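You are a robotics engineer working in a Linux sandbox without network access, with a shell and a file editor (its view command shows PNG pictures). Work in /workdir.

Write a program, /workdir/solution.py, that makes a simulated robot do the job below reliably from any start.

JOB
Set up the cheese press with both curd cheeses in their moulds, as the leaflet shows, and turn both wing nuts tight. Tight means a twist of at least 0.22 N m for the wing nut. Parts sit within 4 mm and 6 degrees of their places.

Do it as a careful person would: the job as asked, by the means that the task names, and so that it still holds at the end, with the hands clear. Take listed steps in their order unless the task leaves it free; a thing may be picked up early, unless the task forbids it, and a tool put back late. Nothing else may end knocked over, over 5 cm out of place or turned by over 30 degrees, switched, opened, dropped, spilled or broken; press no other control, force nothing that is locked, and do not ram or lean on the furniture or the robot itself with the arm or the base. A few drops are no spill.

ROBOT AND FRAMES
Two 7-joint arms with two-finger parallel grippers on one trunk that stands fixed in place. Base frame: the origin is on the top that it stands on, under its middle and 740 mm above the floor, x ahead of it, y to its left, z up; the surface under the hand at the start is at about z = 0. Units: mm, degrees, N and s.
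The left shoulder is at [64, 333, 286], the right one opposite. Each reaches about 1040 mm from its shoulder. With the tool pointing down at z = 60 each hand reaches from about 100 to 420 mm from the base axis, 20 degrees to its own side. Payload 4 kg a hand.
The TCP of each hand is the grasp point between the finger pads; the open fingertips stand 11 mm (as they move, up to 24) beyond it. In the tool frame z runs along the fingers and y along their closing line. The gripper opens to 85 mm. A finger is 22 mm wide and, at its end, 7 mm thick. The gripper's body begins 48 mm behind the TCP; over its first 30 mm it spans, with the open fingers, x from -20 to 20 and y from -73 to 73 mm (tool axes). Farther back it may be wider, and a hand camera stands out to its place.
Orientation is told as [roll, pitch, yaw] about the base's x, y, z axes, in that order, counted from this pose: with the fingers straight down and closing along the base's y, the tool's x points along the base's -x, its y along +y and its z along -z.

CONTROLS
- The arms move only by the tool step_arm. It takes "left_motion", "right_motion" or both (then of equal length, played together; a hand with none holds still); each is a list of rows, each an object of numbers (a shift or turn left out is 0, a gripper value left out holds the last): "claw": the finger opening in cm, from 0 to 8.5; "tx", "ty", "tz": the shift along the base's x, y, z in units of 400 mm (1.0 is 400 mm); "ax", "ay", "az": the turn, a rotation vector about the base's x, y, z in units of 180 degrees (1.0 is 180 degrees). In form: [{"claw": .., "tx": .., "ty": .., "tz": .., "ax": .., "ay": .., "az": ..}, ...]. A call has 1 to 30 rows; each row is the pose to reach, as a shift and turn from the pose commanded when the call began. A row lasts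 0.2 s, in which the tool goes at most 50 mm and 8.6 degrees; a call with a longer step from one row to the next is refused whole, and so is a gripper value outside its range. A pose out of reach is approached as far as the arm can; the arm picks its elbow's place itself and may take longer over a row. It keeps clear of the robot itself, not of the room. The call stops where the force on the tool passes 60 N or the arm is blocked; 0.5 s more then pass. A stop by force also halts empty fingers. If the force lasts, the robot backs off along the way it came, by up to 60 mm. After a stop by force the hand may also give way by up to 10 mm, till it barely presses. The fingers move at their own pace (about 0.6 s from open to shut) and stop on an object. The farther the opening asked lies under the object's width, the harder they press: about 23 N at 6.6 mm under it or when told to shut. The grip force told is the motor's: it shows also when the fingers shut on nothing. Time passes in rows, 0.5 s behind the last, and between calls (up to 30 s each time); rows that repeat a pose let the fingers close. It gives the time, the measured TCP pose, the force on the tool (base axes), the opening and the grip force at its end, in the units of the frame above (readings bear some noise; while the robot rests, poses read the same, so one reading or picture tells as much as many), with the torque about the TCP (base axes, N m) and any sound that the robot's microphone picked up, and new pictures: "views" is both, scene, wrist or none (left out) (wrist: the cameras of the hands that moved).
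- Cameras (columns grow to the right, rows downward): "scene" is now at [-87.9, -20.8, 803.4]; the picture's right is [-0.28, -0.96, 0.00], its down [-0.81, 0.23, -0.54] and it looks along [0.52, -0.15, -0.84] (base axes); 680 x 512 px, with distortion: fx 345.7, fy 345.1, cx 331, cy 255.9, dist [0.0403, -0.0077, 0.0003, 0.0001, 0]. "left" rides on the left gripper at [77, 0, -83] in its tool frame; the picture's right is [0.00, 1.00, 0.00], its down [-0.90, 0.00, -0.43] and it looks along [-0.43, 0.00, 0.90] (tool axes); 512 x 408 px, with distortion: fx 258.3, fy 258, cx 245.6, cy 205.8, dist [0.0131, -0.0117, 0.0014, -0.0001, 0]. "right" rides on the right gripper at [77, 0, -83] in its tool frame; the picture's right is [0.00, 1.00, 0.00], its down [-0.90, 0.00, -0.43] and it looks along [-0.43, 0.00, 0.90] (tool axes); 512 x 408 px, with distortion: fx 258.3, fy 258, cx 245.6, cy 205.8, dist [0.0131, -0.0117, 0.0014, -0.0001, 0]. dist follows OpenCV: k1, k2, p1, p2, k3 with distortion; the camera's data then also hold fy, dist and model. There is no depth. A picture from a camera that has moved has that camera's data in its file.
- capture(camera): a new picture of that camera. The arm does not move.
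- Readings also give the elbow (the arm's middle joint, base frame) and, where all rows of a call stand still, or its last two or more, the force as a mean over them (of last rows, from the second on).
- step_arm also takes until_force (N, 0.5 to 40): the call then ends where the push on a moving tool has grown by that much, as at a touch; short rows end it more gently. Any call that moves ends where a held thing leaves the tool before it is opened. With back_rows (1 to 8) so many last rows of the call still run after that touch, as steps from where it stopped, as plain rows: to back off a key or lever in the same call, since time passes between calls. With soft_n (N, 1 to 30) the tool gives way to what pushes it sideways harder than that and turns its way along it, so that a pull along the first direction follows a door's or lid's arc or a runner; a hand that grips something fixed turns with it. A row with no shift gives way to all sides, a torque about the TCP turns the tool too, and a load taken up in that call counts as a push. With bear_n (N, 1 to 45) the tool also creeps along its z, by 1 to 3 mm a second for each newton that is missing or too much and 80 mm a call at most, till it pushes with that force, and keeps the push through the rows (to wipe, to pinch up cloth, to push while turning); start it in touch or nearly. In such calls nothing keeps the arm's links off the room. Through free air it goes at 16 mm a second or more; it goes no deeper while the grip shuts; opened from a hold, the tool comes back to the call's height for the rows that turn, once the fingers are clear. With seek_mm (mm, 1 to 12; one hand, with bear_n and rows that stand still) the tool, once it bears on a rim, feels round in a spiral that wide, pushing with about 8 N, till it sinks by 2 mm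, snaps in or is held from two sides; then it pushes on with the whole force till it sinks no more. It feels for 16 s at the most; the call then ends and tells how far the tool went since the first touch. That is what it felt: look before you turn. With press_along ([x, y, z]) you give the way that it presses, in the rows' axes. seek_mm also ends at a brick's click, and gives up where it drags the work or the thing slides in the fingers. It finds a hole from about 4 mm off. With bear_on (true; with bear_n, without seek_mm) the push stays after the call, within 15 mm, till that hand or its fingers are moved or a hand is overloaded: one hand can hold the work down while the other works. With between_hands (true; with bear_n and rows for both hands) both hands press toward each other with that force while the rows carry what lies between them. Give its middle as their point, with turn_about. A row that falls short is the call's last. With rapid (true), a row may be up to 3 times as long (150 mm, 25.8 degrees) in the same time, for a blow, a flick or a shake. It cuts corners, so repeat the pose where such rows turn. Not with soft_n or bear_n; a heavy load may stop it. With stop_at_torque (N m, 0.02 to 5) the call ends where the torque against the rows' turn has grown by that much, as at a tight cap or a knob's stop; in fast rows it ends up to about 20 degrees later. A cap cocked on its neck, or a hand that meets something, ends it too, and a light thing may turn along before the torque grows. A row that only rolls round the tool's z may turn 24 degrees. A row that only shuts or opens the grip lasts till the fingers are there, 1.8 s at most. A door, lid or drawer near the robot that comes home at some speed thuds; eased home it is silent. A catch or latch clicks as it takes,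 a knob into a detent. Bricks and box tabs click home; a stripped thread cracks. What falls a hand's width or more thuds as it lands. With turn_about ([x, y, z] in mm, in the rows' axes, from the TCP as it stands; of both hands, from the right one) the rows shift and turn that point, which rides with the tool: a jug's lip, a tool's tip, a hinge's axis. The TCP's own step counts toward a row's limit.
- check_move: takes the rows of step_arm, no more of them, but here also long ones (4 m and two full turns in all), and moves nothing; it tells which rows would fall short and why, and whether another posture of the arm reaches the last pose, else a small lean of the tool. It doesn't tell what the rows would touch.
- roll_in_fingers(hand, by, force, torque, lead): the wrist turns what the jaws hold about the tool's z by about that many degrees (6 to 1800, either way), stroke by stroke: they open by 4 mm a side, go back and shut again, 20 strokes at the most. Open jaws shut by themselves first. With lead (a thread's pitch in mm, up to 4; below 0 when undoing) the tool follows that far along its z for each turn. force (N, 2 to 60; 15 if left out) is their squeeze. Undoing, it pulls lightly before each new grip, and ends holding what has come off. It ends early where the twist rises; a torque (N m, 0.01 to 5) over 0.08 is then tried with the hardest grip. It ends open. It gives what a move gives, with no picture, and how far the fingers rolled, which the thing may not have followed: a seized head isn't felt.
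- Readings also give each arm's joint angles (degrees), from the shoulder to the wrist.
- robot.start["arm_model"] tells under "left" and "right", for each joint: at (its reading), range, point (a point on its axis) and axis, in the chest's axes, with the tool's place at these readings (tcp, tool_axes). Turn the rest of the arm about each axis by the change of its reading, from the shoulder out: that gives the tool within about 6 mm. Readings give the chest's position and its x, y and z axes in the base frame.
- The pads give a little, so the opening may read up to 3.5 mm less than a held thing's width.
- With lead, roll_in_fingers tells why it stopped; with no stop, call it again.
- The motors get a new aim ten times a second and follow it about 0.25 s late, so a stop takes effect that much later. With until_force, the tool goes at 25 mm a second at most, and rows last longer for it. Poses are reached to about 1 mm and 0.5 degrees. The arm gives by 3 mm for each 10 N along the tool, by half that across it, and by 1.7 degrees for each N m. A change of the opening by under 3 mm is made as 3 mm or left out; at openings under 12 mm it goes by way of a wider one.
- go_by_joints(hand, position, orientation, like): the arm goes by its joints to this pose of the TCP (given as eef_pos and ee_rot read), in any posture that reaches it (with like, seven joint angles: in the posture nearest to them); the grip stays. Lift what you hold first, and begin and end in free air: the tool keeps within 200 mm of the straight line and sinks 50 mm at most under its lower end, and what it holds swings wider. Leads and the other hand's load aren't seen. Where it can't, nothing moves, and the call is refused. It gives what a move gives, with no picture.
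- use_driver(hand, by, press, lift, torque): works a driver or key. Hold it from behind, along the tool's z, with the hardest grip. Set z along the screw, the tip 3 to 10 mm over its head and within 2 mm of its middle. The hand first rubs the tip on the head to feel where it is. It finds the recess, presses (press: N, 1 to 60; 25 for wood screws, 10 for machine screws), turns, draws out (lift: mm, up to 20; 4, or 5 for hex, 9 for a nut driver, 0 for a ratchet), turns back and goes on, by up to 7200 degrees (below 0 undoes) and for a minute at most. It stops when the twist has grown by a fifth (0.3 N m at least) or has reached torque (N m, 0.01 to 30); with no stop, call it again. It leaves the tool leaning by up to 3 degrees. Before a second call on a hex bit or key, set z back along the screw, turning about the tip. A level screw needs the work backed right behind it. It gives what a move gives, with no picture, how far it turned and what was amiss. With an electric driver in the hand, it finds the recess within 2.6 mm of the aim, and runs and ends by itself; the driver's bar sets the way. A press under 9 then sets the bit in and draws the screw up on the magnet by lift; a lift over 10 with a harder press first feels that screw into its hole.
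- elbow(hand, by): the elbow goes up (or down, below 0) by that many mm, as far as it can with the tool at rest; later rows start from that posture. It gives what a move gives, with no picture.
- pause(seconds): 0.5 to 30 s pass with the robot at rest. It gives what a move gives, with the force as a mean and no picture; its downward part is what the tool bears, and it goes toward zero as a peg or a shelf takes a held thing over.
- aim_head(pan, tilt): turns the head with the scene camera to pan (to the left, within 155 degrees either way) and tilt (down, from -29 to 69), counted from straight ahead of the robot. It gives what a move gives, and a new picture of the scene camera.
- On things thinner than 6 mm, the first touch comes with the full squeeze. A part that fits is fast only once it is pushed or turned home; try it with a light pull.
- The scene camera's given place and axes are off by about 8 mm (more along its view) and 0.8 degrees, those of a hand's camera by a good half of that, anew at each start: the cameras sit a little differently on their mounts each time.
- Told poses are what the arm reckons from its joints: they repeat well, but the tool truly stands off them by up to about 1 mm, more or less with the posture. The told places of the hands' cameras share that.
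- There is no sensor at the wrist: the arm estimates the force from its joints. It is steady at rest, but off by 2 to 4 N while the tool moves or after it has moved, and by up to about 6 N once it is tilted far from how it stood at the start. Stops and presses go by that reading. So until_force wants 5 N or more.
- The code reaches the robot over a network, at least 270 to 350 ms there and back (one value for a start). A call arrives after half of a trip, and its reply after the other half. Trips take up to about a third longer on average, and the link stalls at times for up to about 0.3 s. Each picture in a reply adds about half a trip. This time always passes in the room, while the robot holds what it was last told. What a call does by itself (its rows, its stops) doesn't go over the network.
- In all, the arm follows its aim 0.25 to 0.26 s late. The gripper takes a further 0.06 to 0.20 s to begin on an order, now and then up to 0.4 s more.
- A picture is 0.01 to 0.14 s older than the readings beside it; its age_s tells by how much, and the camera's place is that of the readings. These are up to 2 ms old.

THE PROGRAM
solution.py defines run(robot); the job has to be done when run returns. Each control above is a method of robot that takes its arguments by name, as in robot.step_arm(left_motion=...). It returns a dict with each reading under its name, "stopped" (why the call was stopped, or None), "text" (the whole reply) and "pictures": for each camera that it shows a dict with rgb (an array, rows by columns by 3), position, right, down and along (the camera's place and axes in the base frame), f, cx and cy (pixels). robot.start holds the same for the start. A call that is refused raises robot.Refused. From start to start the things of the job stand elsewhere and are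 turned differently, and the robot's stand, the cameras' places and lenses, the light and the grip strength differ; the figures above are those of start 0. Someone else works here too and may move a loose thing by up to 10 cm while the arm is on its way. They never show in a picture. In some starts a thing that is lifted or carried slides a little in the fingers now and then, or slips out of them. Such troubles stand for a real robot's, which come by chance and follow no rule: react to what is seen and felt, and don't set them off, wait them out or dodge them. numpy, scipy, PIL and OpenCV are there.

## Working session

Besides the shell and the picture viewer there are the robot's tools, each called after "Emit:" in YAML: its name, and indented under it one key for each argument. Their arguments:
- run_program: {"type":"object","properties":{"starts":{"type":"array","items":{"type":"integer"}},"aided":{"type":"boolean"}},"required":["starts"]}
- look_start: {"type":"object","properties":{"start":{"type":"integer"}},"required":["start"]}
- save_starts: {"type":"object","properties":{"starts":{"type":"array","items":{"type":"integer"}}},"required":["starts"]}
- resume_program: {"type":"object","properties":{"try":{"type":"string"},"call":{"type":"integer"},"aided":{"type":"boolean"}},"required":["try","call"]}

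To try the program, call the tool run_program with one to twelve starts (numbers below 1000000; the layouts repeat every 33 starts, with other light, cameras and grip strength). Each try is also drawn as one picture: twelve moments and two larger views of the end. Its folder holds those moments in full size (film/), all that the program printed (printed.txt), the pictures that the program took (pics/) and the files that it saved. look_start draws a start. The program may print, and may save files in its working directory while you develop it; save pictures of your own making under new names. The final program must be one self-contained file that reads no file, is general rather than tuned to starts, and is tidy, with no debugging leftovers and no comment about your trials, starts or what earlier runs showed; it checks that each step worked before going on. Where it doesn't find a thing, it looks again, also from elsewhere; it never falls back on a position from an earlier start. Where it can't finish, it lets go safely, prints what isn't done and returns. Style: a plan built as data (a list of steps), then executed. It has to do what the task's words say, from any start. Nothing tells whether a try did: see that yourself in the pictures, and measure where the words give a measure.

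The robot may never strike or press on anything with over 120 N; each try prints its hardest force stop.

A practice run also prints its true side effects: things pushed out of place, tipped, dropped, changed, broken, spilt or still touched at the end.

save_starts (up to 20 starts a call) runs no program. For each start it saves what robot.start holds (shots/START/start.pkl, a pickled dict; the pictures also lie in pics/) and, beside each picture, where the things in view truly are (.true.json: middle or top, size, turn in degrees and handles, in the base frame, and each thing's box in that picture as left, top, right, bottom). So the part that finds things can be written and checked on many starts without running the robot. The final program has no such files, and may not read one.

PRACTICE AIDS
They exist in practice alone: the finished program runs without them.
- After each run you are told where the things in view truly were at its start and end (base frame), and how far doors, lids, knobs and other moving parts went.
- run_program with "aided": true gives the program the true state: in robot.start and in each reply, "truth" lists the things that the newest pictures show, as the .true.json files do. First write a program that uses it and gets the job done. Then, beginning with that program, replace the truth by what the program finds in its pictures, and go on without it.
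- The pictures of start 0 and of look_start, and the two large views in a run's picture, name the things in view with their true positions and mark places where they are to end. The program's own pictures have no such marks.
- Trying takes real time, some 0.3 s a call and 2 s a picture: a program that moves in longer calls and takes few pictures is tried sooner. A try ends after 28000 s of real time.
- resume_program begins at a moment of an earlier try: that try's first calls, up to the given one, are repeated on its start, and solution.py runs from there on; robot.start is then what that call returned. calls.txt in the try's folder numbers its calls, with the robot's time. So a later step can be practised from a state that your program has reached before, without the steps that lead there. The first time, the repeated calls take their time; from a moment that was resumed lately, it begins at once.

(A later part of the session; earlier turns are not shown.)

```bash
cd /workdir; cat src/d_arm.py src/e_motion.py
```

```text
# ------------------------------------------------------------------ the robot's body

HANDS = ("left", "right")
DOWN = np.diag([-1.0, 1.0, -1.0, 1.0])
WIDE_OPEN = 85.0
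CAMERA = shift(77, 0, -83) @ turn(y=-25.49) @ turn(z=90)
MAST = [disc(50, 0, 80), block((-100, 87), (-27, 27), (78, 104)), disc(25, 100, 122, -75),
        rod((0, 0, 100), (-165, 0, 770), 24), disc(110, 720, 900, -150)]


def other(hand):
    return HANDS[hand == "left"]


def tip_reach(opening):
    """How far the fingertips stand beyond the grasp point; they swing on 57 mm links."""
    return np.sqrt(57.15 ** 2 - (opening / 2 - 6) ** 2) - 33.0


@lru_cache(maxsize=256)
def hand_solids(opening):
    """Fingers, linkage, body and cameras in the tool frame."""
    tip, gap = tip_reach(opening), opening / 2
    solids = [block((-16, 16), (-28, 28), (-75, -48)), block((-20, 20), (-42, 42), (-102, -70)),
              disc(39, -205, -100), block((-59, -30), (-19, 19), (-123, -83)),
              block((62, 100), (-16, 16), (-118, -84)), block((35, 82), (-48, 48), (-176, -138))]
    for s in SIDES:
        knuckle = (0, s * (gap + 24), tip - 46)
        solids += [block((-11, 11), (s * gap, s * (gap + 7)), (tip - 6, tip)),
                   block((-11, 11), (s * gap, s * (gap + 13)), (tip - 40, tip - 6)),
                   block((-16, 16), (s * (gap + 1), s * (gap + 30)), (tip - 54, tip - 41))]
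        for start, end, half in (((0, s * (55 + 0.08 * opening), -66 - 0.3 * opening), knuckle, (15, 8)),
                                 ((0, s * 13, -78), (0, s * (gap + 8), tip - 48), (19.5, 7))):
            solids.append(Solid((*half, length(np.subtract(end, start)) / 2), along(start, end)))
    return solids


@lru_cache(maxsize=256)
def hand_skin(opening):
    return np.vstack([solid.skin(11 if solid.place[2, 3] > -40 else 19) for solid in hand_solids(opening)])


class Arm:
    """The kinematics of one arm; joint angles and poses come in batches."""

    LINK_RADII = np.array([52.0] * 6 + [47.0] * 6 + [43.0] * 3)

    def __init__(self, model, chest):
        self.limits = np.array(model["range"], float)
        self.rest = np.array(model["at"], float)
        self.points = carry(chest, np.array(model["point"], float))
        self.axes = unit(np.array(model["axis"], float) @ chest[:3, :3].T)
        self.tool = shift(*model["tcp"])
        self.tool[:3, :3] = Rotation.from_matrix(np.transpose(model["tool_axes"])).as_matrix()
        self.tool = chest @ self.tool
        tool, points, axes = (value[0] for value in self.chain(np.zeros((1, 7))))
        self.signs = np.sign([axis[1 if joint % 2 else 2] for joint, axis in enumerate(axes)])
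        self.upright = tool[:3, :3]
        self.shoulder = np.r_[points[0, :2], points[1, 2]]
        self.upper, self.fore, self.wrist = np.diff([*points[[1, 3, 5], 2], tool[2, 3]])
        self.refused = np.empty((0, 7))
        self.column = [disc(52, 0, 200, *self.shoulder[:2]), disc(58, 200, 340, *self.shoulder[:2])]

    def chain(self, joints):
        """Tool poses, and a point on and the direction of each joint's axis."""
        angles = np.radians(joints - self.rest)
        spin, offset = np.tile(np.eye(3), (len(joints), 1, 1)), np.zeros((len(joints), 3))
        points, axes = [], []
        for angle, point, axis in zip(angles.T, self.points, self.axes):
            points.append(spin @ point + offset)
            axes.append(spin @ axis)
            spin = spin @ Rotation.from_rotvec(angle[:, None] * axis).as_matrix()
            offset = points[-1] - spin @ point
        moves = np.tile(np.eye(4), (len(joints), 1, 1))
        moves[:, :3, :3], moves[:, :3, 3] = spin, offset
        return moves @ self.tool, np.stack(points, 1), np.stack(axes, 1)

    def pose(self, joints):
        return self.chain(np.array([joints], float))[0][0]

    def settle(self, joints, poses, rounds, keep_elbow=False):
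        """The nearest joint angles that give the poses, and how far they miss."""
        for _ in range(rounds):
            tools, points, axes = self.chain(joints)
            spins = Rotation.from_matrix(poses[:, :3, :3] @ tools[:, :3, :3].transpose(0, 2, 1))
            miss = np.c_[poses[:, :3, 3] - tools[:, :3, 3], 200 * spins.as_rotvec()]
            rates = np.concatenate([np.cross(axes, tools[:, None, :3, 3] - points), 200 * axes], 2)
            if keep_elbow:
                rates[:, 2] = 0
            push = np.linalg.solve(rates.transpose(0, 2, 1) @ rates + 25 * np.eye(6), miss[..., None])
            joints = joints + np.clip(np.degrees(rates @ push)[..., 0], -20, 20)
        return joints, length(miss)

    def solve(self, poses, swivel=0.0):
        """Joint angles with the elbow up, and their room to the limits (negative: out of reach)."""
        wrists = poses[:, :3, 3] - self.wrist * poses[:, :3, 2] - self.shoulder
        cosine = (length(wrists) ** 2 - self.upper ** 2 - self.fore ** 2) / (2 * self.upper * self.fore)
        bend = np.arccos(np.clip(cosine, -0.9, 0.995))
        roll = np.full(len(poses), np.radians(swivel))
        ahead, aside = self.fore * np.sin(bend) * np.cos(roll), self.fore * np.sin(bend) * np.sin(roll)
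        up = self.upper + self.fore * np.cos(bend)
        lift = np.arccos(np.clip(wrists[:, 2] / np.hypot(ahead, up), -1, 1)) - np.arctan2(ahead, up)
        swing = np.arctan2(wrists[:, 1], wrists[:, 0]) - np.arctan2(aside, ahead * np.cos(lift) + up * np.sin(lift))
        forearm = Rotation.from_euler("ZYZ", np.c_[swing, lift, roll]) * Rotation.from_euler("y", bend[:, None])
        rest = forearm.inv().as_matrix() @ poses[:, :3, :3] @ self.upright.T
        side = np.where(rest[:, 0, 2] < 0, -1, 1)
        wrist = np.c_[np.arctan2(side * rest[:, 1, 2], side * rest[:, 0, 2]),
                      side * np.arccos(np.clip(rest[:, 2, 2], -1, 1)),
                      np.arctan2(side * rest[:, 2, 1], -side * rest[:, 2, 0])]
        joints = np.degrees(np.c_[swing, lift, roll, bend, wrist]) * self.signs
        joints, miss = self.settle(joints, poses, 6, keep_elbow=True)
        joints = (joints + 180) % 360 - 180
        return joints, np.where(miss < 0.5, self.room(joints), -1.0)

    def room(self, joints):
        """Degrees left to the nearest joint limit; a stretched elbow counts as one."""
        spare = np.minimum(joints - self.limits[:, 0], self.limits[:, 1] - joints)
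        spare[..., 3] = np.minimum(spare[..., 3], joints[..., 3] - 18)
        return spare.min(-1)

    def follow(self, joints, poses):
        """The joint angles through which the arm goes along the poses."""
        track = [np.array([joints], float)]
        for pose in poses:
            reached, miss = self.settle(track[-1], pose[None], 3)
            if miss[0] > 1.5:
                return None
            track.append(reached)
        return np.vstack(track[1:])

    def spheres(self, joints):
        """Tool poses, and the centres of spheres that cover upper arm, forearm and wrist."""
        tools, points, _ = self.chain(joints)
        flange = tools[:, :3, 3] - 215 * tools[:, :3, 2]
        links = ((points[:, 1], points[:, 3], np.linspace(0.3, 1, 6)),
                 (points[:, 3], points[:, 5], np.linspace(0.16, 1, 6)),
                 (points[:, 5], flange, np.linspace(0.33, 1, 3)))
        return tools, np.stack([a + (b - a) * part for a, b, parts in links for part in parts], 1)

    def links(self, joints):
        """The arm at these joint angles as solids, without the hand."""
        tool, points, _ = (value[0] for value in self.chain(np.array([joints], float)))
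        ends = [points[1], points[3], points[5], tool[:3, 3] - 215 * tool[:3, 2]]
        return [rod(a - 40 * unit(b - a), b + 40 * unit(b - a), radius)
                for a, b, radius in zip(ends, ends[1:], (54, 48, 43))]


# ------------------------------------------------------------------ planning and moving

LOOSE_TOP = 45.0
TABLE = block((-2000, 2000), (-2000, 2000), (-50, 0))
FOLDS = ((-5, 0, 100, 0, 85), (-25, 0, 95, 0, 110), (5, 0, 60, 0, 112))    # joints 2 to 6 of an arm that is drawn in


@dataclass
class Lane:
    """A way for the tool, with the posture at its first pose."""
    cost: float
    index: int
    joints: np.ndarray
    tools: np.ndarray


class Space:
    """What one arm has to keep clear of."""

    def __init__(self, arm, things, body):
        self.arm, self.things, self.body = arm, things, body

    def refused(self, joints):
        """Whether these postures are close to one that the robot would not go to."""
        return (np.abs(joints[:, None] - self.arm.refused).max(2) < 12).any(1)

    def hand_gap(self, tools, opening, load=None):
        """Clearance of the hand, and of the points of its load, at each tool pose."""
        skin = hand_skin(round(opening))
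        if load is not None:
            skin = np.vstack([skin, load])
        points = skin @ tools[:, :3, :3].transpose(0, 2, 1) + tools[:, None, :3, 3]
        radii = np.where(skin[:, 2] < -15, 4.0, 0.0)
        return np.minimum(clearance(points, radii, self.things),
                          clearance(points, radii + 3, self.body + self.arm.column))

    def arm_gap(self, joints):
        """Clearance of the arm's links, also between the hand and the upper arm."""
        tools, centres = self.arm.spheres(joints)
        radii = Arm.LINK_RADII
        hand = np.stack([tools[:, :3, 3] - back * tools[:, :3, 2] for back in (0, 70, 140)], 1)
        return np.min([clearance(centres, radii + 6, self.things + self.body),
                       clearance(centres[:, 8:], radii[8:] + 6, self.arm.column),
                       length(hand[:, :, None] - centres[:, None, :6]).min((1, 2)) - 115,
                       (centres[..., 2] - radii).min(1)], 0)

    def gap(self, joints, opening, load=None):
        tools = self.arm.chain(joints)[0]
        lowest = tools[:, 2, 3] - 26
        if load is not None:
            lowest = np.minimum(lowest, (tools[:, 2, :3] @ load.T).min(1) + tools[:, 2, 3])
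        return np.min([self.hand_gap(tools, opening, load), self.arm_gap(joints), lowest - LOOSE_TOP], 0)

    def lanes(self, tools, opening, near, least=1.5):
        """The usable ones of several straight ways (ways, poses, 4, 4), the best first."""
        count, stops = tools.shape[:2]
        found = []
        for swivel in (0, 25, -25, 50, -50):
            joints, room = self.arm.solve(tools.reshape(-1, 4, 4), swivel)
            joints, room = joints.reshape(count, stops, 7), room.reshape(count, stops).min(1)
            steady = np.abs(np.diff(joints, axis=1)).max((1, 2), initial=0) < 50
            for index in np.flatnonzero((room > 3) & steady & ~self.refused(joints[:, 0])):
                hand_gap, arm_gap = self.hand_gap(tools[index], opening).min(), self.arm_gap(joints[index]).min()
                if hand_gap > least and arm_gap > 4:
                    cost = (4 * np.exp(-hand_gap / 7) + 3 * np.exp(-arm_gap / 15) + 3 * np.exp(-room[index] / 10)
                            + abs(swivel) / 80 + np.abs(joints[index, 0] - near).max() / 300)
                    found.append(Lane(cost, index, joints[index, 0], tools[index]))
            if found and min(lane.cost for lane in found) < 1.5:
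                break
        return sorted(found, key=lambda lane: lane.cost)

    def raised(self, joints, height, nearest, farthest):
        """The posture with the tool at least that high and the wrist within a ring round the shoulder."""
        pose = self.arm.pose(joints)
        pose[2, 3] = max(pose[2, 3], height)
        wrist = pose[:3, 3] - self.arm.wrist * pose[:3, 2] - self.arm.shoulder
        farthest = min(farthest, np.sqrt(max(680 ** 2 - wrist[2] ** 2, nearest ** 2)))
        radius = length(wrist[:2])
        pose[:2, 3] += wrist[:2] * (np.clip(radius, nearest, farthest) / radius - 1)
        reached, miss = self.arm.settle(joints[None], pose[None], 10, keep_elbow=True)
        return reached[0] if miss[0] < 1 and self.arm.room(reached)[0] > 1 else None

    def vias(self, start, goal):
        """Sets of postures to go by: raised and folded ones first, then more and more scattered ones."""
        marks = (start, (start + goal) / 2, goal)
        vias = [self.raised(joints, height, *ring) for joints, height, ring
                in product(marks, (0, 130, 210, 270, 350), ((250, 700), (300, 360), (450, 700), (560, 700)))]
        vias += [np.r_[joints[0], self.arm.signs[1:6] * fold, joints[6]] for joints, fold in product(marks, FOLDS)]
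        yield np.unique(np.round([via for via in vias if via is not None], 1), axis=0)
        for count in (90, 240):
            joints = np.repeat(marks, count // 3, 0)
            changes = np.random.default_rng(count).uniform((-200, -200, 0, 0, 0, -40), (200, 200, 220, 0, 0, 40), (count, 6))
            poses = np.array([nudged(pose, change) for pose, change in zip(self.arm.chain(joints)[0], changes)])
            joints, miss = self.arm.settle(joints, poses, 10, keep_elbow=True)
            yield joints[(miss < 1) & (self.arm.room(joints) > 1)]

    def route(self, start, goal, opening, load=None):
        """The shortest clear chain of postures from start to goal, or None."""
        nodes = np.array([start, goal])
        blocked = [(0, 1)] if self.refused(nodes)[1] else []
        ends = self.gap(nodes, opening, load).min()
        margin = min(16.0, 0.7 * ends, ends - 2)

        @lru_cache(maxsize=None)
        def clear(leg):
            return all(self.gap(between(*nodes[list(leg)], spacing), opening, load).min() >= margin for spacing in (9, 1.2))

        for vias in self.vias(start, goal):
            nodes = np.vstack([nodes, vias[(self.gap(vias, opening, load) >= margin) & ~self.refused(vias)]])
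            steps = np.abs(nodes[:, None] - nodes)
            efforts = steps.max(2) + 0.3 * steps[..., :4].sum(2) + 15
            while True:
                efforts[tuple(np.reshape(blocked, (-1, 2)).T.astype(int))] = np.inf
                onward, chain = dijkstra(efforts, indices=1, return_predecessors=True)[1], [0]
                if onward[0] < 0:
                    break
                while chain[-1] != 1:
                    chain.append(onward[chain[-1]])
                leg = next((leg for leg in zip(chain, chain[1:]) if not clear(leg)), None)
                if leg is None:
                    return nodes[chain[1:]]
                blocked += [leg, leg[::-1]]
        return None


def between(start, goal, spacing):
    """Postures on the straight way through joint space; the wrist's joints may step wider."""
    span = np.max(np.abs(goal - start) * [1, 1, 1, 1, 0.6, 0.6, 0.25])
    return np.linspace(start, goal, int(span / spacing) + 2)[1:]


def line(start, end, shift_step, turn_step=8.0):
    """Evenly spaced poses from behind start up to end."""
    change = difference(start, end)
    count = int(np.ceil(max(length(change[:3]) / shift_step, length(change[3:]) / turn_step, 1e-6)))
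    return [nudged(start, change * (step + 1) / count) for step in range(count)]


class Body:
    """The robot's controls in terms of poses, with its latest readings.

    The told place of a hand's camera lies a little off the commanded pose, by an amount that
    changes with the posture; poses are kept in the camera's reckoning, in which things are measured.
    """

    def __init__(self, robot):
        self.robot, self.readings = robot, dict(robot.start)
        chest = shift(*robot.start["chest position"])
        chest[:3, :3] = np.transpose(robot.start["chest axes"])
        self.arms = {hand: Arm(robot.start["arm_model"][hand], chest) for hand in HANDS}
        self.mounts = {hand: np.eye(4) for hand in HANDS}
        self.offsets = {hand: np.eye(4) for hand in HANDS}
        self.looked_from = np.eye(4)
        self.commanded = {hand: self.reading(hand) for hand in HANDS}

    def call(self, control, **arguments):
        reply = getattr(self.robot, control)(**arguments)
        self.readings.update(reply)
        return reply

    def reading(self, hand):
        pose = shift(*self.readings[hand + "_eef_pos"])
        pose[:3, :3] = Rotation.from_euler("xyz", self.readings[hand + "_ee_rot"], degrees=True).as_matrix()
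        return pose @ DOWN

    def pose(self, hand):
        return self.offsets[hand] @ self.reading(hand)

    def aim(self, hand):
        return self.offsets[hand] @ self.commanded[hand]

    def joints(self, hand):
        return np.array(self.readings[hand + "_joint angles"], float)

    def opening(self, hand):
        return float(np.clip(self.readings[hand + "_width"], 0, WIDE_OPEN))

    def squeeze(self, hand):
        return self.readings[hand + "_grasp_force"]

    def force(self, hand):
        return np.array(self.readings[hand + "_ft_force"], float)

    def twist(self, hand):
        """The torque against a clockwise turn of a hand that points down."""
        return self.readings[hand + "_moment"][2]

    def solids(self, hand, joints=None):
        arm, joints = self.arms[hand], self.joints(hand) if joints is None else joints
        pose = arm.pose(joints)
        return arm.column + arm.links(joints) + [solid.moved(pose) for solid in hand_solids(round(self.opening(hand)))]

    def overview(self):
        view = View(self.call("capture", camera="scene")["pictures"]["scene"])
        view.screens = self.solids("left") + self.solids("right") + MAST[:3]
        return view

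    def look(self, hand):
        view = View(self.call("capture", camera=hand)["pictures"][hand], self.mounts[hand])
        view.tool = view.told @ inverse(CAMERA)
        share = 0.6 if length(difference(self.looked_from, view.tool)) < 70 else 1.0
        self.offsets[hand][:3, 3] += share * (view.tool - self.aim(hand))[:3, 3]
        self.looked_from = view.tool
        fingers = [solid for solid in hand_solids(round(self.opening(hand))) if solid.place[0, 3] < 30]
        view.screens = [solid.moved(view.tool) for solid in fingers] + self.solids(other(hand)) + MAST
        return view

    def play(self, hand, poses, openings=None, **options):
        """One call through the poses; a guarded one returns why it was stopped, if it was."""
        start, scale = self.aim(hand), np.repeat([400, 180], 3)
        rows = [dict(zip(("tx", "ty", "tz", "ax", "ay", "az"), (difference(start, pose) / scale).tolist()))
                for pose in poses]
        for row, opening in zip(rows, openings or ()):
            row["claw"] = float(opening) / 10
        stopped = self.call("step_arm", **{hand + "_motion": rows}, **options)["stopped"]
        reached = poses[-1]
        if "bear_n" in options:
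            reached = self.pose(hand)
        elif stopped:
            passed = [start] + [pose for a, b in zip([start, *poses], poses) for pose in line(a, b, 0.2, 0.3)]
            reached = min(passed, key=lambda pose: length(difference(pose, self.pose(hand))))
        self.commanded[hand] = inverse(self.offsets[hand]) @ reached
        if stopped and not options:
            raise Trouble(f"the {hand} arm was stopped: {stopped}")
        return stopped

    def glide(self, hand, *targets, step=30.0, opening=None, **options):
        """Take the tool along straight lines through the targets, by `step` a row on each."""
        poses = [self.aim(hand)]
        for target, stride in zip(targets, np.broadcast_to(step, len(targets))):
            poses += line(poses[-1], target, stride)
        for row in range(1, len(poses), 30):
            stopped = self.play(hand, poses[row:row + 30], None if opening is None else [opening], **options)
            if stopped:
                return stopped
        return None

    def set_fingers(self, hand, opening):
        self.play(hand, [self.aim(hand)] * 3, [opening])

    def swing(self, hand, joints, splits=2):
        """Go straight through joint space, in halves where the robot refuses that way or would take another.

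        It takes a way of its own where the tool would bow or sag far from the straight line.
        """
        tools = self.arms[hand].chain(np.linspace(self.joints(hand), joints, 13))[0]
        points, middle = tools[:, :3, 3], (self.joints(hand) + joints) / 2
        if (length(points - np.linspace(points[0], points[-1], len(points))).max() > 110
                or points[:, 2].min() < points[[0, -1], 2].min() - 25):
            self.swing(hand, middle, splits)
            self.swing(hand, joints, splits)
            return
        angles = Rotation.from_matrix((tools[-1] @ DOWN)[:3, :3]).as_euler("xyz", degrees=True)
        try:
            stopped = self.call("go_by_joints", hand=hand, position=points[-1].tolist(),
                                orientation=angles.tolist(), like=joints.tolist())["stopped"]
        except self.robot.Refused:
            if not splits:
                raise
            self.swing(hand, middle, splits - 1)
            self.swing(hand, joints, splits - 1)
            return
        self.commanded[hand] = self.reading(hand) if stopped else tools[-1]
        if stopped:
            raise Trouble(f"the {hand} arm was stopped: {stopped}")
```

```bash
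cd /workdir; cat src/f_scene.py src/h_plan.py
```

```text
# ------------------------------------------------------------------ what is known of the table

@dataclass(frozen=True)
class Seat:
    """Where a kind of part belongs in the press."""
    host: str           # the part that guides it there
    span: float         # its distance from the middle of the press
    height: float       # of its foot over the table
    entry: float        # the height at which its foot meets the guide
    look: tuple         # from where it is lined up: behind the seat, aside of it and over the entry


SEATS = {
    "tray": Seat("base", 0, 24, 34, (0, 0, 55)),
    "mould": Seat("tray", RING_SPAN, 28, 42, (0, 0, 45)),
    "cheese": Seat("mould", RING_SPAN, 32, 76, (0, 0, 45)),
    "follower": Seat("mould", RING_SPAN, 66, 76, (0, 0, 45)),
    "wooden bar": Seat("base", 0, 93.5, POST_TOP, (0, 55, 12)),
    "spring": Seat("base", POST_SPAN, 109.5, POST_TOP, (12, 22, 12)),
    "red bar": Seat("base", 0, 133.5, POST_TOP, (0, 50, 12)),
    "wing nut": Seat("base", POST_SPAN, 153.5, POST_TOP, (12, 20, 12)),
}
NUT_HOME, THREAD_PITCH = 146.0, 1.25


def sides_of(kind):
    return SIDES if SEATS[kind].span else (0,)


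class Scene:
    """The things on the table: those that lie loose, those of the press by kind and side, and one that is astray.

    A stray part may lie anyhow; till it is measured or set down, its pose only tells where it was last.
    """

    def __init__(self):
        self.loose, self.press, self.stray, self.walls = [], {}, None, []
        self.area = Area(np.eye(4), (50, 1000), (-700, 700))
        self.ground = Area(np.eye(4), (50, 600), (-350, 350)).grid(40)
        self.lost, self.refuted = {}, []

    @property
    def base(self):
        return self.press["base", 0]

    def things(self, *without):
        measured = [self.stray] if self.stray and self.stray.range < np.inf else []
        return [thing for thing in (*self.press.values(), *self.loose, *measured) if thing not in without]

    def loose_ones(self, kind):
        """The loose things of a kind; doubtful ones only if there is no other."""
        things = [thing for thing in self.loose if thing.kind == kind]
        return [thing for thing in things if thing.sure] or things

    def host(self, kind, side):
        return self.press.get((SEATS[kind].host, side)) or self.press[SEATS[kind].host, 0]

    def seat(self, kind, side):
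        seat, host = SEATS[kind], self.host(kind, side)
        pose = host.pose if host.kind == "mould" else host.pose @ shift(side * seat.span)
        return flat(*pose[:2, 3], yaw_of(pose), seat.height)

    def free_seats(self, kind):
        return {side: self.seat(kind, side) for side in sides_of(kind) if (kind, side) not in self.press}

    def set_leaflet(self, leaflet):
        """The leaflet stands before the wall, and everything else lies in front of it or beside it."""
        self.walls = [block((-1000, 1000), (120, 300), (0, 900), leaflet.pose)]
        self.area = Area(leaflet.pose, (-650, 650), (-640, 120))
        ground = self.area.grid(40)
        self.ground = ground[footprint("leaflet").moved(leaflet.pose).distance(ground) > 10]

    def move_press(self, move):
        for part in self.press.values():
            part.pose = move @ part.pose

    def lose(self, thing):
        self.loose.remove(thing)
        if thing.sure:
            self.lost[thing.kind] = thing.pose[:3, 3]
        else:
            self.refuted.append(thing)

    def mislay(self, kind, pose):
        self.stray = Thing(kind, flat(*pose[:2, 3], yaw_of(pose)))

    def unseat(self, kind, side):
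        self.mislay(kind, self.press.pop((kind, side)).pose)

    def overlook(self, view):
        """Find the leaflet and the base in a picture of the whole table; tells whether both are known."""
        view.balance(self.ground)
        if not self.loose:
            self.loose = [sheet for sheet in find(view, ["leaflet"], [], self.area) if is_printed(view, sheet)][:1]
        if self.loose:
            self.loose[0].sure = True
            self.set_leaflet(self.loose[0])
            self.press = {("base", 0): Thing("base", base.pose) for base in find(view, ["base"], self.loose, self.area)[:1]}
        return bool(self.press)

    def sight(self, view, thing, reach, least=0.0):
        """Measure a loose thing afresh; tells whether it is about where it was thought to be."""
        others = trusted(self.things(thing))
        guesses = [thing.pose, *attitudes(thing, view.eye)]
        match, pose = fit(view, thing.kind, guesses, others, reach, 12 if thing.kind == "wing nut" else 3)
        trace("  sight", thing.kind, match, difference(thing.pose, pose)[:3], lean_of(pose))
        if match < max(least, 0.85 * LOOKS[thing.kind].match):
            return False
        seen = judged(view, thing.kind, pose, match)
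        thing.pose, thing.range, thing.sure = pose, seen.range, thing.sure or seen.sure
        return True

    def survey(self, view, held=None):
        """Check the loose things that a picture shows well, and seek in it those that are missing."""
        view.balance(self.ground, solids_of(self.things()))
        for thing in list(self.loose):
            distance = length(thing.pose[:3, 3] - view.eye)
            if (thing.kind != "leaflet" and distance < max(0.9 * thing.range, 300)
                    and Outline(view, thing, self.things(thing)).share > 0.6 and not self.sight(view, thing, 9)):
                self.lose(thing)
        kinds = [kind for kind in self.missing(held) if not self.stray or kind != self.stray.kind]
        found = [thing for thing in find(view, kinds, self.things(), self.area)
                 if thing.sure or not any(thing.kind == old.kind and thing.overlaps(old) for old in self.refuted)]
        self.loose = [old for old in self.loose if not any(thing.overlaps(old) for thing in found)] + found
        self.loose = [thing for thing in self.loose if thing.sure or thing.kind in self.missing(held)]

    def missing(self, held=None):
        kinds = [thing.kind for thing in self.things() + [held] if thing and thing.sure]
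        return [kind for kind, looks in LOOKS.items() if kinds.count(kind) < looks.count]

    def doubt(self, part):
        """How much speaks against a part's lying there: each time that it was sought there in vain."""
        return 0.1 * sum(old.kind == part.kind and length(centre_of(old) - centre_of(part)) < 20 for old in self.refuted)

    def guess_stray(self, view):
        """The poses that a picture from afar suggests for the stray part, the likeliest first."""
        kind, known = self.stray.kind, self.things(self.stray)
        hints = hints_of_fallen(view, kind, known, self.area, self.stray.pose[:3, 3])
        hints = hints[:3 + min(4, sum(old.kind == kind for old in self.refuted))]
        if view.shows(centre_of(self.stray)[None], solids_of(known))[0]:
            hints.append(self.stray)
        fits = [FallenFit([view], hint, known, 10 + LOOKS[kind].face[1] / 4).best() for hint in hints]
        fits = sorted(((merit - self.doubt(part), part) for merit, part in fits), key=first, reverse=True)
        trace("  guesses", [np.r_[merit, centre_of(part), lean_of(part.pose)] for merit, part in fits])
        return [part for merit, part in fits[:2] if merit > TUMBLES[kind].match]

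    def measure_stray(self, views):
        """Fit the stray part to close pictures of it; tells whether they show it."""
        guess, known = self.stray, self.things(self.stray)
        for view in views:
            view.balance(self.ground, solids_of(known))
            view.discount(known)
        merit, part = FallenFit(views, guess, known, 16).best()
        trace("  stray", part.kind, merit, centre_of(part), np.degrees(np.arccos(np.clip(part.pose[2, 2], -1, 1))))
        if merit - min(self.doubt(part), 0.05) < TUMBLES[part.kind].match:
            self.refuted.append(guess)
            return False
        self.stray = part
        return True

    def adopt_stray(self):
        """Count the stray part among those of the press or the loose ones, if it lies as they do; gives its side if any."""
        part, kind = self.stray, self.stray.kind
        upright = flat(*part.pose[:2, 3], yaw_of(part.pose))
        for side, seat in self.free_seats(kind).items():
            seat = flat(*seat[:2, 3], yaw_of(upright), seat[2, 3]) if side else facing(kind, seat, upright)
            if misfit(part, seat) < (11 if SEATS[kind].span == POST_SPAN else 5.5):
                self.press[kind, side], self.stray = Thing(kind, seat), None
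                return side
        if misfit(part, upright) < 3:
            self.loose, self.stray = self.loose + [replace(part, pose=upright)], None
        return None

    def sight_press(self, view, host=None):
        """Measure the press, then the part that is to guide the next one; tells whether it is there."""
        base, others = self.base, self.things(self.base)
        outline, moves = Outline(view, base, others), []
        poses = spread_out(base.pose, 7, 1, (-1, 0, 1))
        for start in (base.pose, poses[outline.match(poses).argmax()]):
            pose = refine(view, [Thing("base", start)], others, (2, 2, 0.5, 0.02, 0.02, 1)) @ start
            moves.append((outline.match(pose) - 0.06 * len(moves), pose @ inverse(base.pose)))
        match, move = max(moves, key=first)
        trace("  press", match, outline.share, difference(base.pose, move @ base.pose))
        if match < 0.5:
            return False
        self.move_press(move)
        if host not in (None, base):
            host.pose = refine(view, [host], self.things(host), (1, 1, 0.1, 0.01, 0.01, 0.5)) @ host.pose
        return True

    def sight_seated(self, view, part):
        """Measure a part of the press; tells whether it is where it belongs, by its outline and by its colour."""
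        others, kind = self.things(part), part.kind
        pose = refine(view, [part], others, (2, 2, 1, 0.5, 0.5, 0.01 if kind in ROUND else 1), reaches=(5, 3, 2)) @ part.pose
        match, face = Outline(view, part, others).match(pose), view.project(carry(pose, probes(kind)[0]))
        view.balance(self.ground, solids_of(others))
        colour, cheesy = (view.sample(view.likeness(name).astype(np.float32), face).mean() for name in (kind, "cheese"))
        trace("  seated", kind, match, colour, difference(part.pose, pose), cheesy)
        if (match < 0.6 * LOOKS[kind].match or apart(pose, part.pose) > 3.5 or kind == "mould" and mouth_shown(view, pose) < 0
                or kind in ("cheese", "follower", *BARS) and colour < max(0.15, cheesy)):
            return False
        part.pose = flat(*pose[:2, 3], yaw_of(pose), SEATS[kind].height)
        return True

    def seek_press(self, view):
        """Find the press where it may have been moved to."""
        def agreement(move):
            parts = [Thing(part.kind, move @ part.pose) for part in self.press.values()]
            outlines = [Outline(view, part, [near for near in parts if near is not part]) for part in parts]
            counts = [len(outline.points) for outline in outlines]
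            return np.dot([outline.match(outline.thing.pose) for outline in outlines], counts) / (sum(counts) + 80)

        moves = [fit(view, "base", [guess], trusted(self.loose), 27)[1] @ inverse(self.base.pose)
                 for guess in spread_out(self.base.pose, 100, 50)]
        match, move = max(((agreement(move), move) for move in moves), key=first)
        trace("  seek press", match, difference(self.base.pose, move @ self.base.pose))
        if match > 0.3:
            self.move_press(move)


def sight_held(view, part, grasp):
    """Measure how a part sits in the fingers, down which it may have slid; tells how well the picture shows it there."""
    taken = view.tool @ inverse(grasp.taken)
    part.pose = shift(z=-grasp.slide) @ taken
    pinch = view.tool @ shift(z=tip_reach(grasp.grip.width) - 6)
    outline, slides, options = Outline(view, part), grasp.slide + np.arange(0, 10.1, 0.5), []
    spread = (0.6, 0.6, 0.8, 0.3, 0.3, 0.01) if part.kind in ROUND else (1, 1, 1, 1, 1, 1)
    for slide in (grasp.slide, slides[outline.match(np.array([shift(z=-slide) @ taken for slide in slides])).argmax()]):
        pose = shift(z=-slide) @ taken
        pose = refine(view, [Thing(part.kind, pose)], [], spread, pinch, (5, 3, 2, 1.5)) @ pose
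        options.append((outline.match(pose) - 0.07 * len(options), slide, pose))
    match, grasp.slide, part.pose = max(options, key=first)
    trace("  held", part.kind, [option[0] for option in options], grasp.slide, difference(inverse(grasp.taken), inverse(view.tool) @ part.pose))
    grasp.pose = inverse(part.pose) @ view.tool
    return match


# ------------------------------------------------------------------ the plan

@dataclass(frozen=True)
class Step:
    text: str
    action: object
    arguments: tuple = ()


LEAFLET_ORDER = ("tray", "mould", "cheese", "follower", "wooden bar", "spring", "red bar", "wing nut")
ATTEMPTS, ATTEMPTS_ALIKE = 14, 4


def make_plan():
    names = {-1: "first ", 0: "", 1: "second "}
    plan = [Step("find the press", Job.find_press)]
    plan += [Step(f"measure the camera of the {hand} hand", Job.calibrate, (hand,)) for hand in HANDS]
    plan += [Step("measure the leaflet", Job.measure_leaflet), Step("look for the parts", Job.count_parts)]
    plan += [Step(f"set the {names[side]}{kind} in its place", Job.put, (kind, side))
             for kind in LEAFLET_ORDER for side in sides_of(kind)]
    plan += [Step("turn the first wing nut down to the bar", Job.screw, (-1, False)),
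             Step("turn the second wing nut tight", Job.screw, (1, True)),
             Step("turn the first wing nut tight", Job.screw, (-1, True)),
             Step("try the second wing nut again", Job.screw, (1, True))]
    return plan


def carry_out(job, step):
    """Try a step, getting clear after each trouble; tells whether it was done."""
    troubles = []
    while len(troubles) < ATTEMPTS and max(map(troubles.count, troubles), default=0) < ATTEMPTS_ALIKE:
        try:
            if troubles:
                job.recover()
            step.action(job, *step.arguments)
            return True
        except (Trouble, job.body.robot.Refused) as trouble:
            troubles.append(str(trouble))
            print(f"{step.text}: {trouble}")
            trace("TROUBLE", step.text, trouble)
    return False


def run(robot):
    job, plan = Job(robot), make_plan()
    while plan and carry_out(job, plan[0]):
        plan.pop(0)
    if job.scene.press:
        carry_out(job, Step("stand clear", Job.stand_clear))
    print("Not done: " + "; ".join(step.text for step in plan) if plan else "The press is set up and both wing nuts are tight.")
```

```bash
cd /workdir; sed -n 1,400p src/g_job.py
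```

```text
# ------------------------------------------------------------------ ways to take and set parts

PITCHES = (0, 15, 30, 45)
NUT_GRIP, NUT_OPENING = GRIPS["wing nut"][0], 60.0
STROKE = (-15.0, 180.0)
TIGHT = 0.6     # N m as read: well over what is asked, since the reading is coarse


@dataclass
class Grasp:
    grip: Grip
    pose: np.ndarray    # of the tool, in the part's frame
    toll: float
    landing: np.ndarray = None  # the pose in which the part is set on the table, if not upright
    taken: np.ndarray = None    # the tool's pose as it was when the fingers shut
    slide: float = 0.0          # how far the part has slid down since
    troubles: int = 0           # how often something went wrong with it
    known: bool = True          # whether the part is upright in the fingers, and seen to be so


def tip_down(opening, height, pitch):
    """The tool over the origin with its fingertips at a height; a pitched hand leans away from its camera."""
    lean = np.radians(pitch)
    tips = shift(5 - 11 * np.cos(lean) if pitch else 0, 0, height + 11 * np.sin(lean))
    return tips @ turn(y=pitch) @ DOWN @ shift(z=-tip_reach(opening))


def grasps(kind):
    """The ways to hold a part, the best liked first."""
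    return sorted((Grasp(grip, flat(*grip.spot) @ tip_down(grip.width, grip.tips, pitch), grip.toll + pitch / 15)
                   for grip, pitch in product(GRIPS[kind], PITCHES)), key=lambda grasp: grasp.toll)


PAD_PLACES = list(product(range(-60, 61, 10), (0, -7, 7), (10, 7, 5, 3)))  # the hand's lean, a pad's shift aside and its depth
VERTICALS = np.array([(turn(y=pitch) @ turn(x=roll) @ DOWN)[2, :3] for pitch in range(-60, 61, 10) for roll in (0, 35, -35, 48, -48)])


def landed(kind, grasp):
    """The grasp with the pose in which it sets a part down best: upright, so that it falls upright, or else lying."""
    tumble, held, hand = TUMBLES[kind], inverse(grasp.pose), hand_skin(round(grasp.grip.width))
    ups = np.vstack([held[:3, 2], -held[:3, 2], VERTICALS])
    foot = (carry(held, part_skin(kind, 5)) @ ups.T).min(0)
    hanging = np.maximum(foot - (hand @ ups.T - np.where(hand[:, 2:] < -15, 7, 1.5)).min(0), 0)
    cosines = np.clip(ups @ held[:3, 2], -1, 1)
    tilts = np.degrees(np.arccos(np.abs(cosines) if kind in EITHER_WAY_UP else cosines))
    tolls = np.min([np.where(np.abs(tilts - rest) < (25 if rest else tumble.tipping),
                             np.abs(tilts - rest) / 10 + (12 + rest / 15 if rest else 0), np.inf) for rest in tumble.lying], 0)
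    tolls += (ups @ centre_of(Thing(kind, held)) - foot) / 6 + hanging / 2 + 3 * (1 + ups[:, 2]) + 3 * np.abs(ups[:, 1])
    tolls[(hanging > 4) | (ups[:, 2] > -0.48)] = np.inf
    best = tolls.argmin()
    spin = inverse(along(-ups[best] @ held[:3, :3], ups[best] @ held[:3, :3]))
    return replace(grasp, toll=grasp.toll + tolls[best], landing=shift(z=hanging[best]) @ resting(kind, spin))


def pinches(part, arm, solids):
    """The ways to take a part that lies anyhow among these solids, with nothing else between the fingers."""
    coming, closing = Space(arm, solids + part.solids + [TABLE], []), Space(arm, solids, [])
    best, pads = {}, np.array([turn(y=lean) @ shift(aside, 0, depth) for lean, aside, depth in PAD_PLACES])
    for (width, asked, spot), sense, play in product(PINCHES[part.kind], SIDES, (13, 8)):
        frame, grip = part.pose @ spot, Grip(width, asked, 0, firm=False, play=play)
        across = sense * frame[:3, 1]
        if abs(across[2]) > 0.7:
            continue
        down = unit(across[2] * across - (0, 0, 1))
        frame[:3, :3] = np.transpose([np.cross(across, down), across, down])
        tools = frame @ pads @ shift(z=-tip_reach(width))
        lowest = (tools[:, 2, :3] @ hand_skin(round(width)).T).min(1) + tools[:, 2, 3]
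        gaps = np.min([coming.hand_gap(tools, width + play), closing.hand_gap(tools, width) + 1, lowest], 0)
        for (lean, aside, depth), tool, gap in zip(PAD_PLACES, tools, gaps):
            if gap > 1.6:
                toll = (3 * np.exp(-gap / 4) + abs(lean) / 40 + abs(aside) / 10 + ((10 - depth) / 3.5) ** 2 + 3 * abs(across[2])
                        + length(frame[:3, 3] - centre_of(part)) / 25 + 25 / play)
                grasp = landed(part.kind, Grasp(grip, inverse(part.pose) @ tool, toll, known=False))
                way = (width, lean, *np.round(across, 2))
                best[way] = min(best.get(way, grasp), grasp, key=lambda grasp: grasp.toll)
    return [grasp for grasp in best.values() if grasp.toll < np.inf]


def turns_of(kind):
    return [turn(z=angle) for angle in (ANY_TURN if kind in ROUND else HALF_TURNS)]


def facing(kind, pose, wanted):
    """Of the turns in which a part at this pose looks the same, the one nearest to the wanted pose."""
    angle = yaw_of(inverse(pose) @ wanted)
    return pose @ turn(z=angle if kind in ROUND else 180 * round(angle / 180))


def way_down(tool):
    """The pose from which to look at a part, one just over it, and the grasp."""
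    over = shift(z=25) @ tool
    return over @ shift(z=55 / tool[2, 2]), over, tool


@dataclass
class Transfer:
    """A way to take a part: to its seat, or first to a stop on the table."""
    cost: float
    part: Thing
    hand: str
    grasp: Grasp
    lane: Lane
    stop: np.ndarray = None


class Planner:
    """Chooses hands, grasps and ways."""

    def __init__(self, body, scene):
        self.body, self.scene, self.random = body, scene, np.random.default_rng(0)

    @cached_property
    def rests(self):
        """For each arm a folded posture, turned outward as far as the wall allows."""
        rests = {}
        for hand, side in zip(HANDS, (1, -1)):
            arm = self.body.arms[hand]
            joints = arm.signs * [(side * swing, *FOLDS[0], 0) for swing in (85, 100, 70, 120, 140, 160, 50)]
            rests[hand] = joints[np.argmax(Space(arm, self.scene.walls, MAST).gap(joints, WIDE_OPEN))]
        return rests

    def space(self, hand, *without, rested=True):
        """The room of one arm, with the other arm at rest or as it stands."""
        idle = other(hand)
        return Space(self.body.arms[hand], solids_of(self.scene.things(*without)) + self.scene.walls,
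                     MAST + self.body.solids(idle, self.rests[idle] if rested else None))

    def lanes(self, hand, ways, opening, *without, least=1.5):
        return self.space(hand, *without).lanes(np.array(ways), opening, self.body.joints(hand), least)

    def table_lanes(self, hand, part, pose, grasp):
        """Ways down to a part that lies, or is to lie, at a pose."""
        held = grasp.pose if grasp.landing is None else grasp.landing @ grasp.pose
        ways = [way_down(tool) for spin in turns_of(part.kind) for tool in [pose @ spin @ held] if tool[2, 2] < -0.45]
        return self.lanes(hand, ways, grasp.grip.width + grasp.grip.play, part) if ways else []

    def seat_lanes(self, hand, kind, side, grasp):
        """Ways down to a seat: a pose over the posts, the one to look from, the entry and the lowest."""
        seat, ways = SEATS[kind], []
        back, aside, over = seat.look
        for angle, way in product(ANY_TURN if side else HALF_TURNS, SIDES if aside else (0,)):
            entry = self.scene.seat(kind, side) @ flat(0, 0, angle, seat.entry - seat.height)
            places = (shift(back, way * aside, POST_TOP + 12 - seat.entry), shift(back, way * aside, over), np.eye(4),
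                      shift(z=2 - grasp.grip.tips if kind == "cheese" else seat.height - seat.entry))
            ways.append([entry @ place @ grasp.pose for place in places])
        return self.lanes(hand, ways, grasp.grip.width + 10) if grasp.grip.firm else []

    def nut_tool(self, side, yaw, tips):
        """The tool upright over a post, with its shut fingertips at a height."""
        place = self.scene.seat("wing nut", side)
        return flat(*place[:2, 3], yaw, tips + tip_reach(NUT_GRIP.width)) @ DOWN

    def nut_lanes(self, hand, side):
        """Ways through a whole stroke at a nut, from a pose over its beginning."""
        ways = [[self.nut_tool(side, yaw, 200) @ turn(z=STROKE[0])]
                + [self.nut_tool(side, yaw, NUT_HOME + 4) @ turn(z=roll) for roll in np.linspace(*STROKE, 6)]
                for yaw in ANY_TURN]
        return self.lanes(hand, ways, NUT_OPENING, self.scene.press["wing nut", side])

    def transfer(self, part, pose, side, working):
        """The best way to take a part from a pose straight to its seat, or None."""
        options = []
        for grasp, hand in product(grasps(part.kind), HANDS):
            if grasp.grip.firm and all(option.cost > 2 + grasp.toll for option in options):
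                picks = self.table_lanes(hand, part, pose, grasp)
                seats = picks and self.seat_lanes(hand, part.kind, side, grasp)
                if seats:
                    cost = picks[0].cost + seats[0].cost + grasp.toll + 0.4 * (hand != working)
                    options.append(Transfer(cost, part, hand, grasp, picks[0]))
        return min(options, key=lambda option: option.cost, default=None)

    def free_places(self, part, near):
        """Poses in the middle of the table with room round a part, the nearest to a point first."""
        middle = Area(self.scene.area.frame, (-450, 451), (-500, -90))
        places = [flat(*point[:2], yaw) for point in middle.grid(50)
                  for yaw in ((0,) if part.kind in ROUND else (0, 45, 90, 135))]
        solids = solids_of(self.scene.things(part)) + MAST + [solid for arm in self.body.arms.values() for solid in arm.column]
        gaps = clearance(np.array([carry(place, part_skin(part.kind)) for place in places]), 0, solids, 60)
        order = np.argsort([length(place[:2, 3] - near[:2]) - 6 * gap for place, gap in zip(places, gaps)])
        return [places[index] for index in order if gaps[index] > 20]

    def relay(self, part, side):
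        """A way to take a part to a free place from which it can go to its seat, or None."""
        picks = [Transfer(lanes[0].cost + grasp.toll, part, hand, grasp, lanes[0])
                 for grasp, hand in product(grasps(part.kind), HANDS)
                 for lanes in [self.table_lanes(hand, part, part.pose, grasp)] if lanes]
        picks, options = sorted(picks, key=lambda pick: pick.cost)[:4], []
        for place in self.free_places(part, self.scene.base.pose[:3, 3])[:60] if picks else ():
            for pick in picks:
                drops = self.table_lanes(pick.hand, part, place, pick.grasp)
                if drops:
                    onward = self.transfer(part, place, side, pick.hand)
                    if onward:
                        options.append(replace(pick, cost=pick.cost + drops[0].cost + onward.cost, stop=place))
                    break
            if len(options) == 4:
                break
        return min(options, key=lambda option: option.cost, default=None)

    def rescue(self, part):
        """A way to take a fallen part to a free place and set it as upright as can be, or None; it varies after a miss."""
        spaces, options = {hand: self.space(hand) for hand in HANDS}, []
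        places = self.free_places(part, centre_of(part))[:24]
        ways = pinches(part, self.body.arms[HANDS[0]], solids_of(self.scene.things(part)))
        for grasp in ways:
            grasp.toll += self.random.uniform(0, 30 * self.scene.doubt(part))
        for grasp in sorted(ways, key=lambda grasp: grasp.toll):
            for hand in HANDS if all(option.cost > 4 + grasp.toll for option in options) else ():
                picks = spaces[hand].lanes(np.array([way_down(part.pose @ grasp.pose)]),
                                           grasp.grip.width + grasp.grip.play, self.body.joints(hand))
                for place in places if picks else ():
                    drops = self.table_lanes(hand, part, place, grasp)
                    if drops and drops[0].cost < 4:
                        options.append(Transfer(grasp.toll + picks[0].cost + drops[0].cost, part, hand, grasp, picks[0], place))
                        break
        return min(options, key=lambda option: option.cost, default=None)

    def drag(self, part):
        """A way to draw a hard part that no pinch fits into the open, with the shut fingertips on its top, or None."""
        skin, options = carry(part.pose, part_skin(part.kind, 5)), []
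        foot, crown = skin[:, 2].min(), shift(*centre_of(part)[:2], skin[:, 2].max())
        solids = [solid for solid in solids_of(self.scene.things(part)) + MAST if solid.skin(99)[:, 2].max() > foot + 4]
        moves = np.array([35 * turn(z=yaw)[:3, 0] for yaw in ANY_TURN])
        gaps = np.transpose([clearance(skin + share * moves[:, None], 0, solids) for share in np.linspace(0, 1, 8)])
        gains = np.where(gaps.min(1) > np.minimum(gaps[:, 0], 0) - 3, gaps[:, -1] - gaps[:, 0], 0)
        tools = np.array([crown @ turn(z=yaw) @ tip_down(0, 0, pitch) for yaw, pitch in product(ANY_TURN, range(0, 73, 18))])
        tools, back = tools[self.space(HANDS[0], part).hand_gap(tools, 0) > 1.5], shift(z=-60)
        for index, hand in product(np.argsort(-gains)[:8], HANDS if len(tools) and part.kind != "cheese" else ()):
            move = shift(*moves[index])
            ways = [[shift(z=6) @ tool @ back, shift(z=6) @ tool, tool, move @ tool, move @ tool @ back] for tool in tools]
            for lane in self.lanes(hand, ways, 0, part) if gains[index] > 4 else ():
                cost = lane.cost + lean_of(lane.tools[0]) / 20 - gains[index] / 5 + self.random.uniform(0, 2)
                options.append(Transfer(cost, part, hand, None, lane, shift(*0.6 * moves[index]) @ part.pose))
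        return min(options, key=lambda option: option.cost, default=None)

    def close_up(self, hand, part, eyes):
        """The cost and lane of the best close view of a part that differs from those of these eyes.

        Of a lying part with unlike ends, it is to show an end.
        """
        centre, solids, options = centre_of(part), solids_of(self.scene.things(part)), []
        ways = [[shift(*centre) @ turn(z=yaw) @ turn(y=pitch) @ shift(z=distance) @ DOWN]
                for yaw, pitch, distance in product(range(0, 360, 30), (0, -25, 25), (100, 150, 220))]
        skin = part.skin[::len(part.skin) // 40 + 1]
        ends = part.pose[:3, 2] * (part.kind not in EITHER_WAY_UP and lean_of(part.pose) > 45)
        for lane in self.lanes(hand, ways, WIDE_OPEN, least=18):
            eye = (lane.tools[0] @ CAMERA)[:3, 3]
            hidden = np.mean(np.any([solid.hides(skin, eye) for solid in solids], 0))
            parallax = min((length(unit(eye - centre) - unit(old - centre)) for old in eyes), default=1)
            options.append((lane.cost + length(eye - centre) / 40 + lean_of(lane.tools[0]) / 25 + 6 * hidden
                            + 12 * max(0, 0.65 - parallax) - 7 * abs(unit(eye - centre) @ ends), lane))
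        return min(options, key=first, default=(np.inf, None))

    def vantage(self, hand, points, weights, height):
        """How much of the weighted points the best place for a hand's camera shows, and its lane."""
        tools = np.array([flat(*point[:2], yaw, height) @ DOWN for point in self.scene.area.grid(110)
                          for yaw in range(0, 360, 45)])
        tools = tools[self.body.arms[hand].solve(tools)[1] > 3]
        cameras = np.linalg.inv(tools @ CAMERA)
        x, y, depth = np.moveaxis(points @ cameras[:, :3, :3].transpose(0, 2, 1) + cameras[:, None, :3, 3], -1, 0)
        near = np.exp(-(np.hypot(np.hypot(x, y), depth) / (1.35 * height + 130)) ** 6)
        gains = ((np.abs(x) < 0.8 * depth) & (y > -0.65 * depth) & (y < 0.12 * depth)) * near @ weights
        best = np.argsort(-gains)[:40]
        options = [(gains[best[lane.index]] / (1 + lane.cost / 3), lane)
                   for lane in self.lanes(hand, tools[best, None], WIDE_OPEN, least=20)]
        return max(options, key=first, default=(0, None))


# ------------------------------------------------------------------ the job

class Job:
    """The steps of the work; each raises Trouble where its check fails, and can then be tried again."""

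    def __init__(self, robot):
        self.body, self.scene = Body(robot), Scene()
        self.planner = Planner(self.body, self.scene)
        self.hand, self.held, self.grasp = HANDS[0], None, None
        self.unseen, self.rounds = None, 0

    # -------------------------------------------------------------- going about

    def load(self):
        """Points on what the working hand holds, in its tool frame."""
        return carry(inverse(self.grasp.pose), part_skin(self.held.kind)) if self.held else None

    def travel(self, hand, joints):
        body = self.body
        route = self.planner.space(hand, rested=False).route(body.joints(hand), joints, body.opening(hand), self.load())
        if route is None:
            raise Trouble(f"the {hand} arm has no clear way")
        for posture in route:
            try:
                body.swing(hand, posture)
            except body.robot.Refused as refusal:
                body.arms[hand].refused = np.vstack([body.arms[hand].refused, posture])
                raise Trouble(f"the {hand} arm may not go that way: {refusal}") from None

    def rest(self, hand):
        posture = np.r_[self.planner.rests[hand][:6], self.body.joints(hand)[6]]
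        if np.abs(self.body.joints(hand) - posture).max() > 10:
            self.travel(hand, posture)

    def use(self, hand):
        """Make this the working hand."""
        self.rest(other(hand))
        self.hand = hand

    def rise(self, height):
        """Take the working hand up to a height, or as near to it as the arm has reach and room."""
        body, hand = self.body, self.hand
        poses = line(body.aim(hand), shift(z=max(0, height - body.aim(hand)[2, 3])) @ body.aim(hand), 10)
        space = Space(body.arms[hand], self.scene.walls, MAST + body.solids(other(hand)))
        while poses:
            track = body.arms[hand].follow(body.joints(hand), poses)
            if track is not None:
                gaps = np.minimum(space.hand_gap(np.array(poses), body.opening(hand), self.load()), space.arm_gap(track))
                if gaps.min() >= min(gaps[0], 4):
                    body.glide(hand, poses[-1], step=15)
                    return
            poses.pop()

    # -------------------------------------------------------------- looking

    def look(self):
        """A picture by the working hand; what it holds is measured in it."""
        view = self.body.look(self.hand)
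        if self.held:
            self.check_grip()
            self.held.pose = view.tool @ inverse(self.grasp.pose)
            if self.grasp.known and sight_held(view, self.held, self.grasp) < 0.2:
                self.grasp.known = False
                raise Trouble(f"the {self.held.kind} is not in the fingers as it should be")
            view.screens += self.held.solids
        return view

    def check_grip(self):
        if not self.grips():
            raise Trouble(f"the {self.held.kind} has left the fingers")

    def grips(self):
        """Whether the fingers are stopped by the part."""
        width = self.grasp.grip.width
        least = max(1.0, width - 4.5 if self.grasp.known else 0.6 * width)
        return least < self.body.opening(self.hand) < width + 3 and self.body.squeeze(self.hand) > 1.2

    def survey(self, view):
        self.scene.survey(view, self.held)
        ground = self.scene.ground
        shown = view.shows(ground + (0, 0, 5), solids_of(self.scene.things()))
        doubt = np.where(shown, np.clip((length(ground - view.eye) / 600) ** 6, 0.03, 0.8), 0.6)
        self.unseen = self.unseen * np.where(view.frames(view.project(ground), 30), doubt, 1)

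    def find_press(self):
        """Find the leaflet and the base with the head's camera, from elsewhere if need be."""
        body = self.body
        pan, tilt = body.readings["head pan, tilt"]
        if not self.scene.overlook(body.overview()):
            for hand in HANDS:
                pose, shoulder = body.aim(hand), body.arms[hand].shoulder
                inward = (shoulder - pose[:3, 3]) * (1 - 330 / length((shoulder - pose[:3, 3])[:2]))
                body.glide(hand, shift(z=380 - pose[2, 3]) @ pose, shift(*inward[:2], 380 - pose[2, 3]) @ pose)
            for aside in (0, 35, -35):
                body.call("aim_head", pan=pan + aside, tilt=tilt)
                if self.scene.overlook(body.overview()):
                    break
            else:
                raise Trouble("the leaflet and the base of the press are not to be seen")
        self.unseen = np.ones(len(self.scene.ground))

    def calibrate(self, hand):
        """Find how a hand's camera truly sits, from views of the base all round."""
        body, scene, views, seen = self.body, self.scene, [], []
        self.use(hand)
        sense = -1 if body.joints(hand)[6] > 0 else 1
        for roll, distance, aside in ((-135, 290, 30), (-45, 350, -30), (45, 290, 30), (135, 350, -30)):
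            middle = shift(*scene.base.pose[:2, 3], 60)
            axis = unit(np.cross((0, 0, 1), body.arms[hand].shoulder - middle[:3, 3]))
            for lean in PITCHES:
                ways = [[middle @ turn(*lean * axis) @ turn(z=yaw) @ shift(-20, aside, distance - 125) @ DOWN]
                        for yaw in range(0, 360, 10)]
                lanes = [lane for lane in self.planner.lanes(hand, ways, WIDE_OPEN, least=20)
                         if abs(lane.joints[6] - sense * roll) < 20]
                if lanes:
                    self.travel(hand, lanes[0].joints)
                    views.append(body.look(hand))
                    seen.append(self.base_in(views[-1], 22 if seen else 40))
                    break
        if len(views) < 3:
            raise Trouble(f"the {hand} hand cannot look at the base from all round")
        alone, poses = zip(*seen)
        mount, base, together = find_mount(views, poses)
        trace("calibrated", hand, difference(np.eye(4), mount), together, list(alone))
        if np.min(np.divide(together, alone)) < 0.88:
            raise Trouble(f"the pictures of the {hand} hand do not agree")
        body.mounts[hand], scene.base.pose = mount, base
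        for view in views:
            self.survey(view)
```

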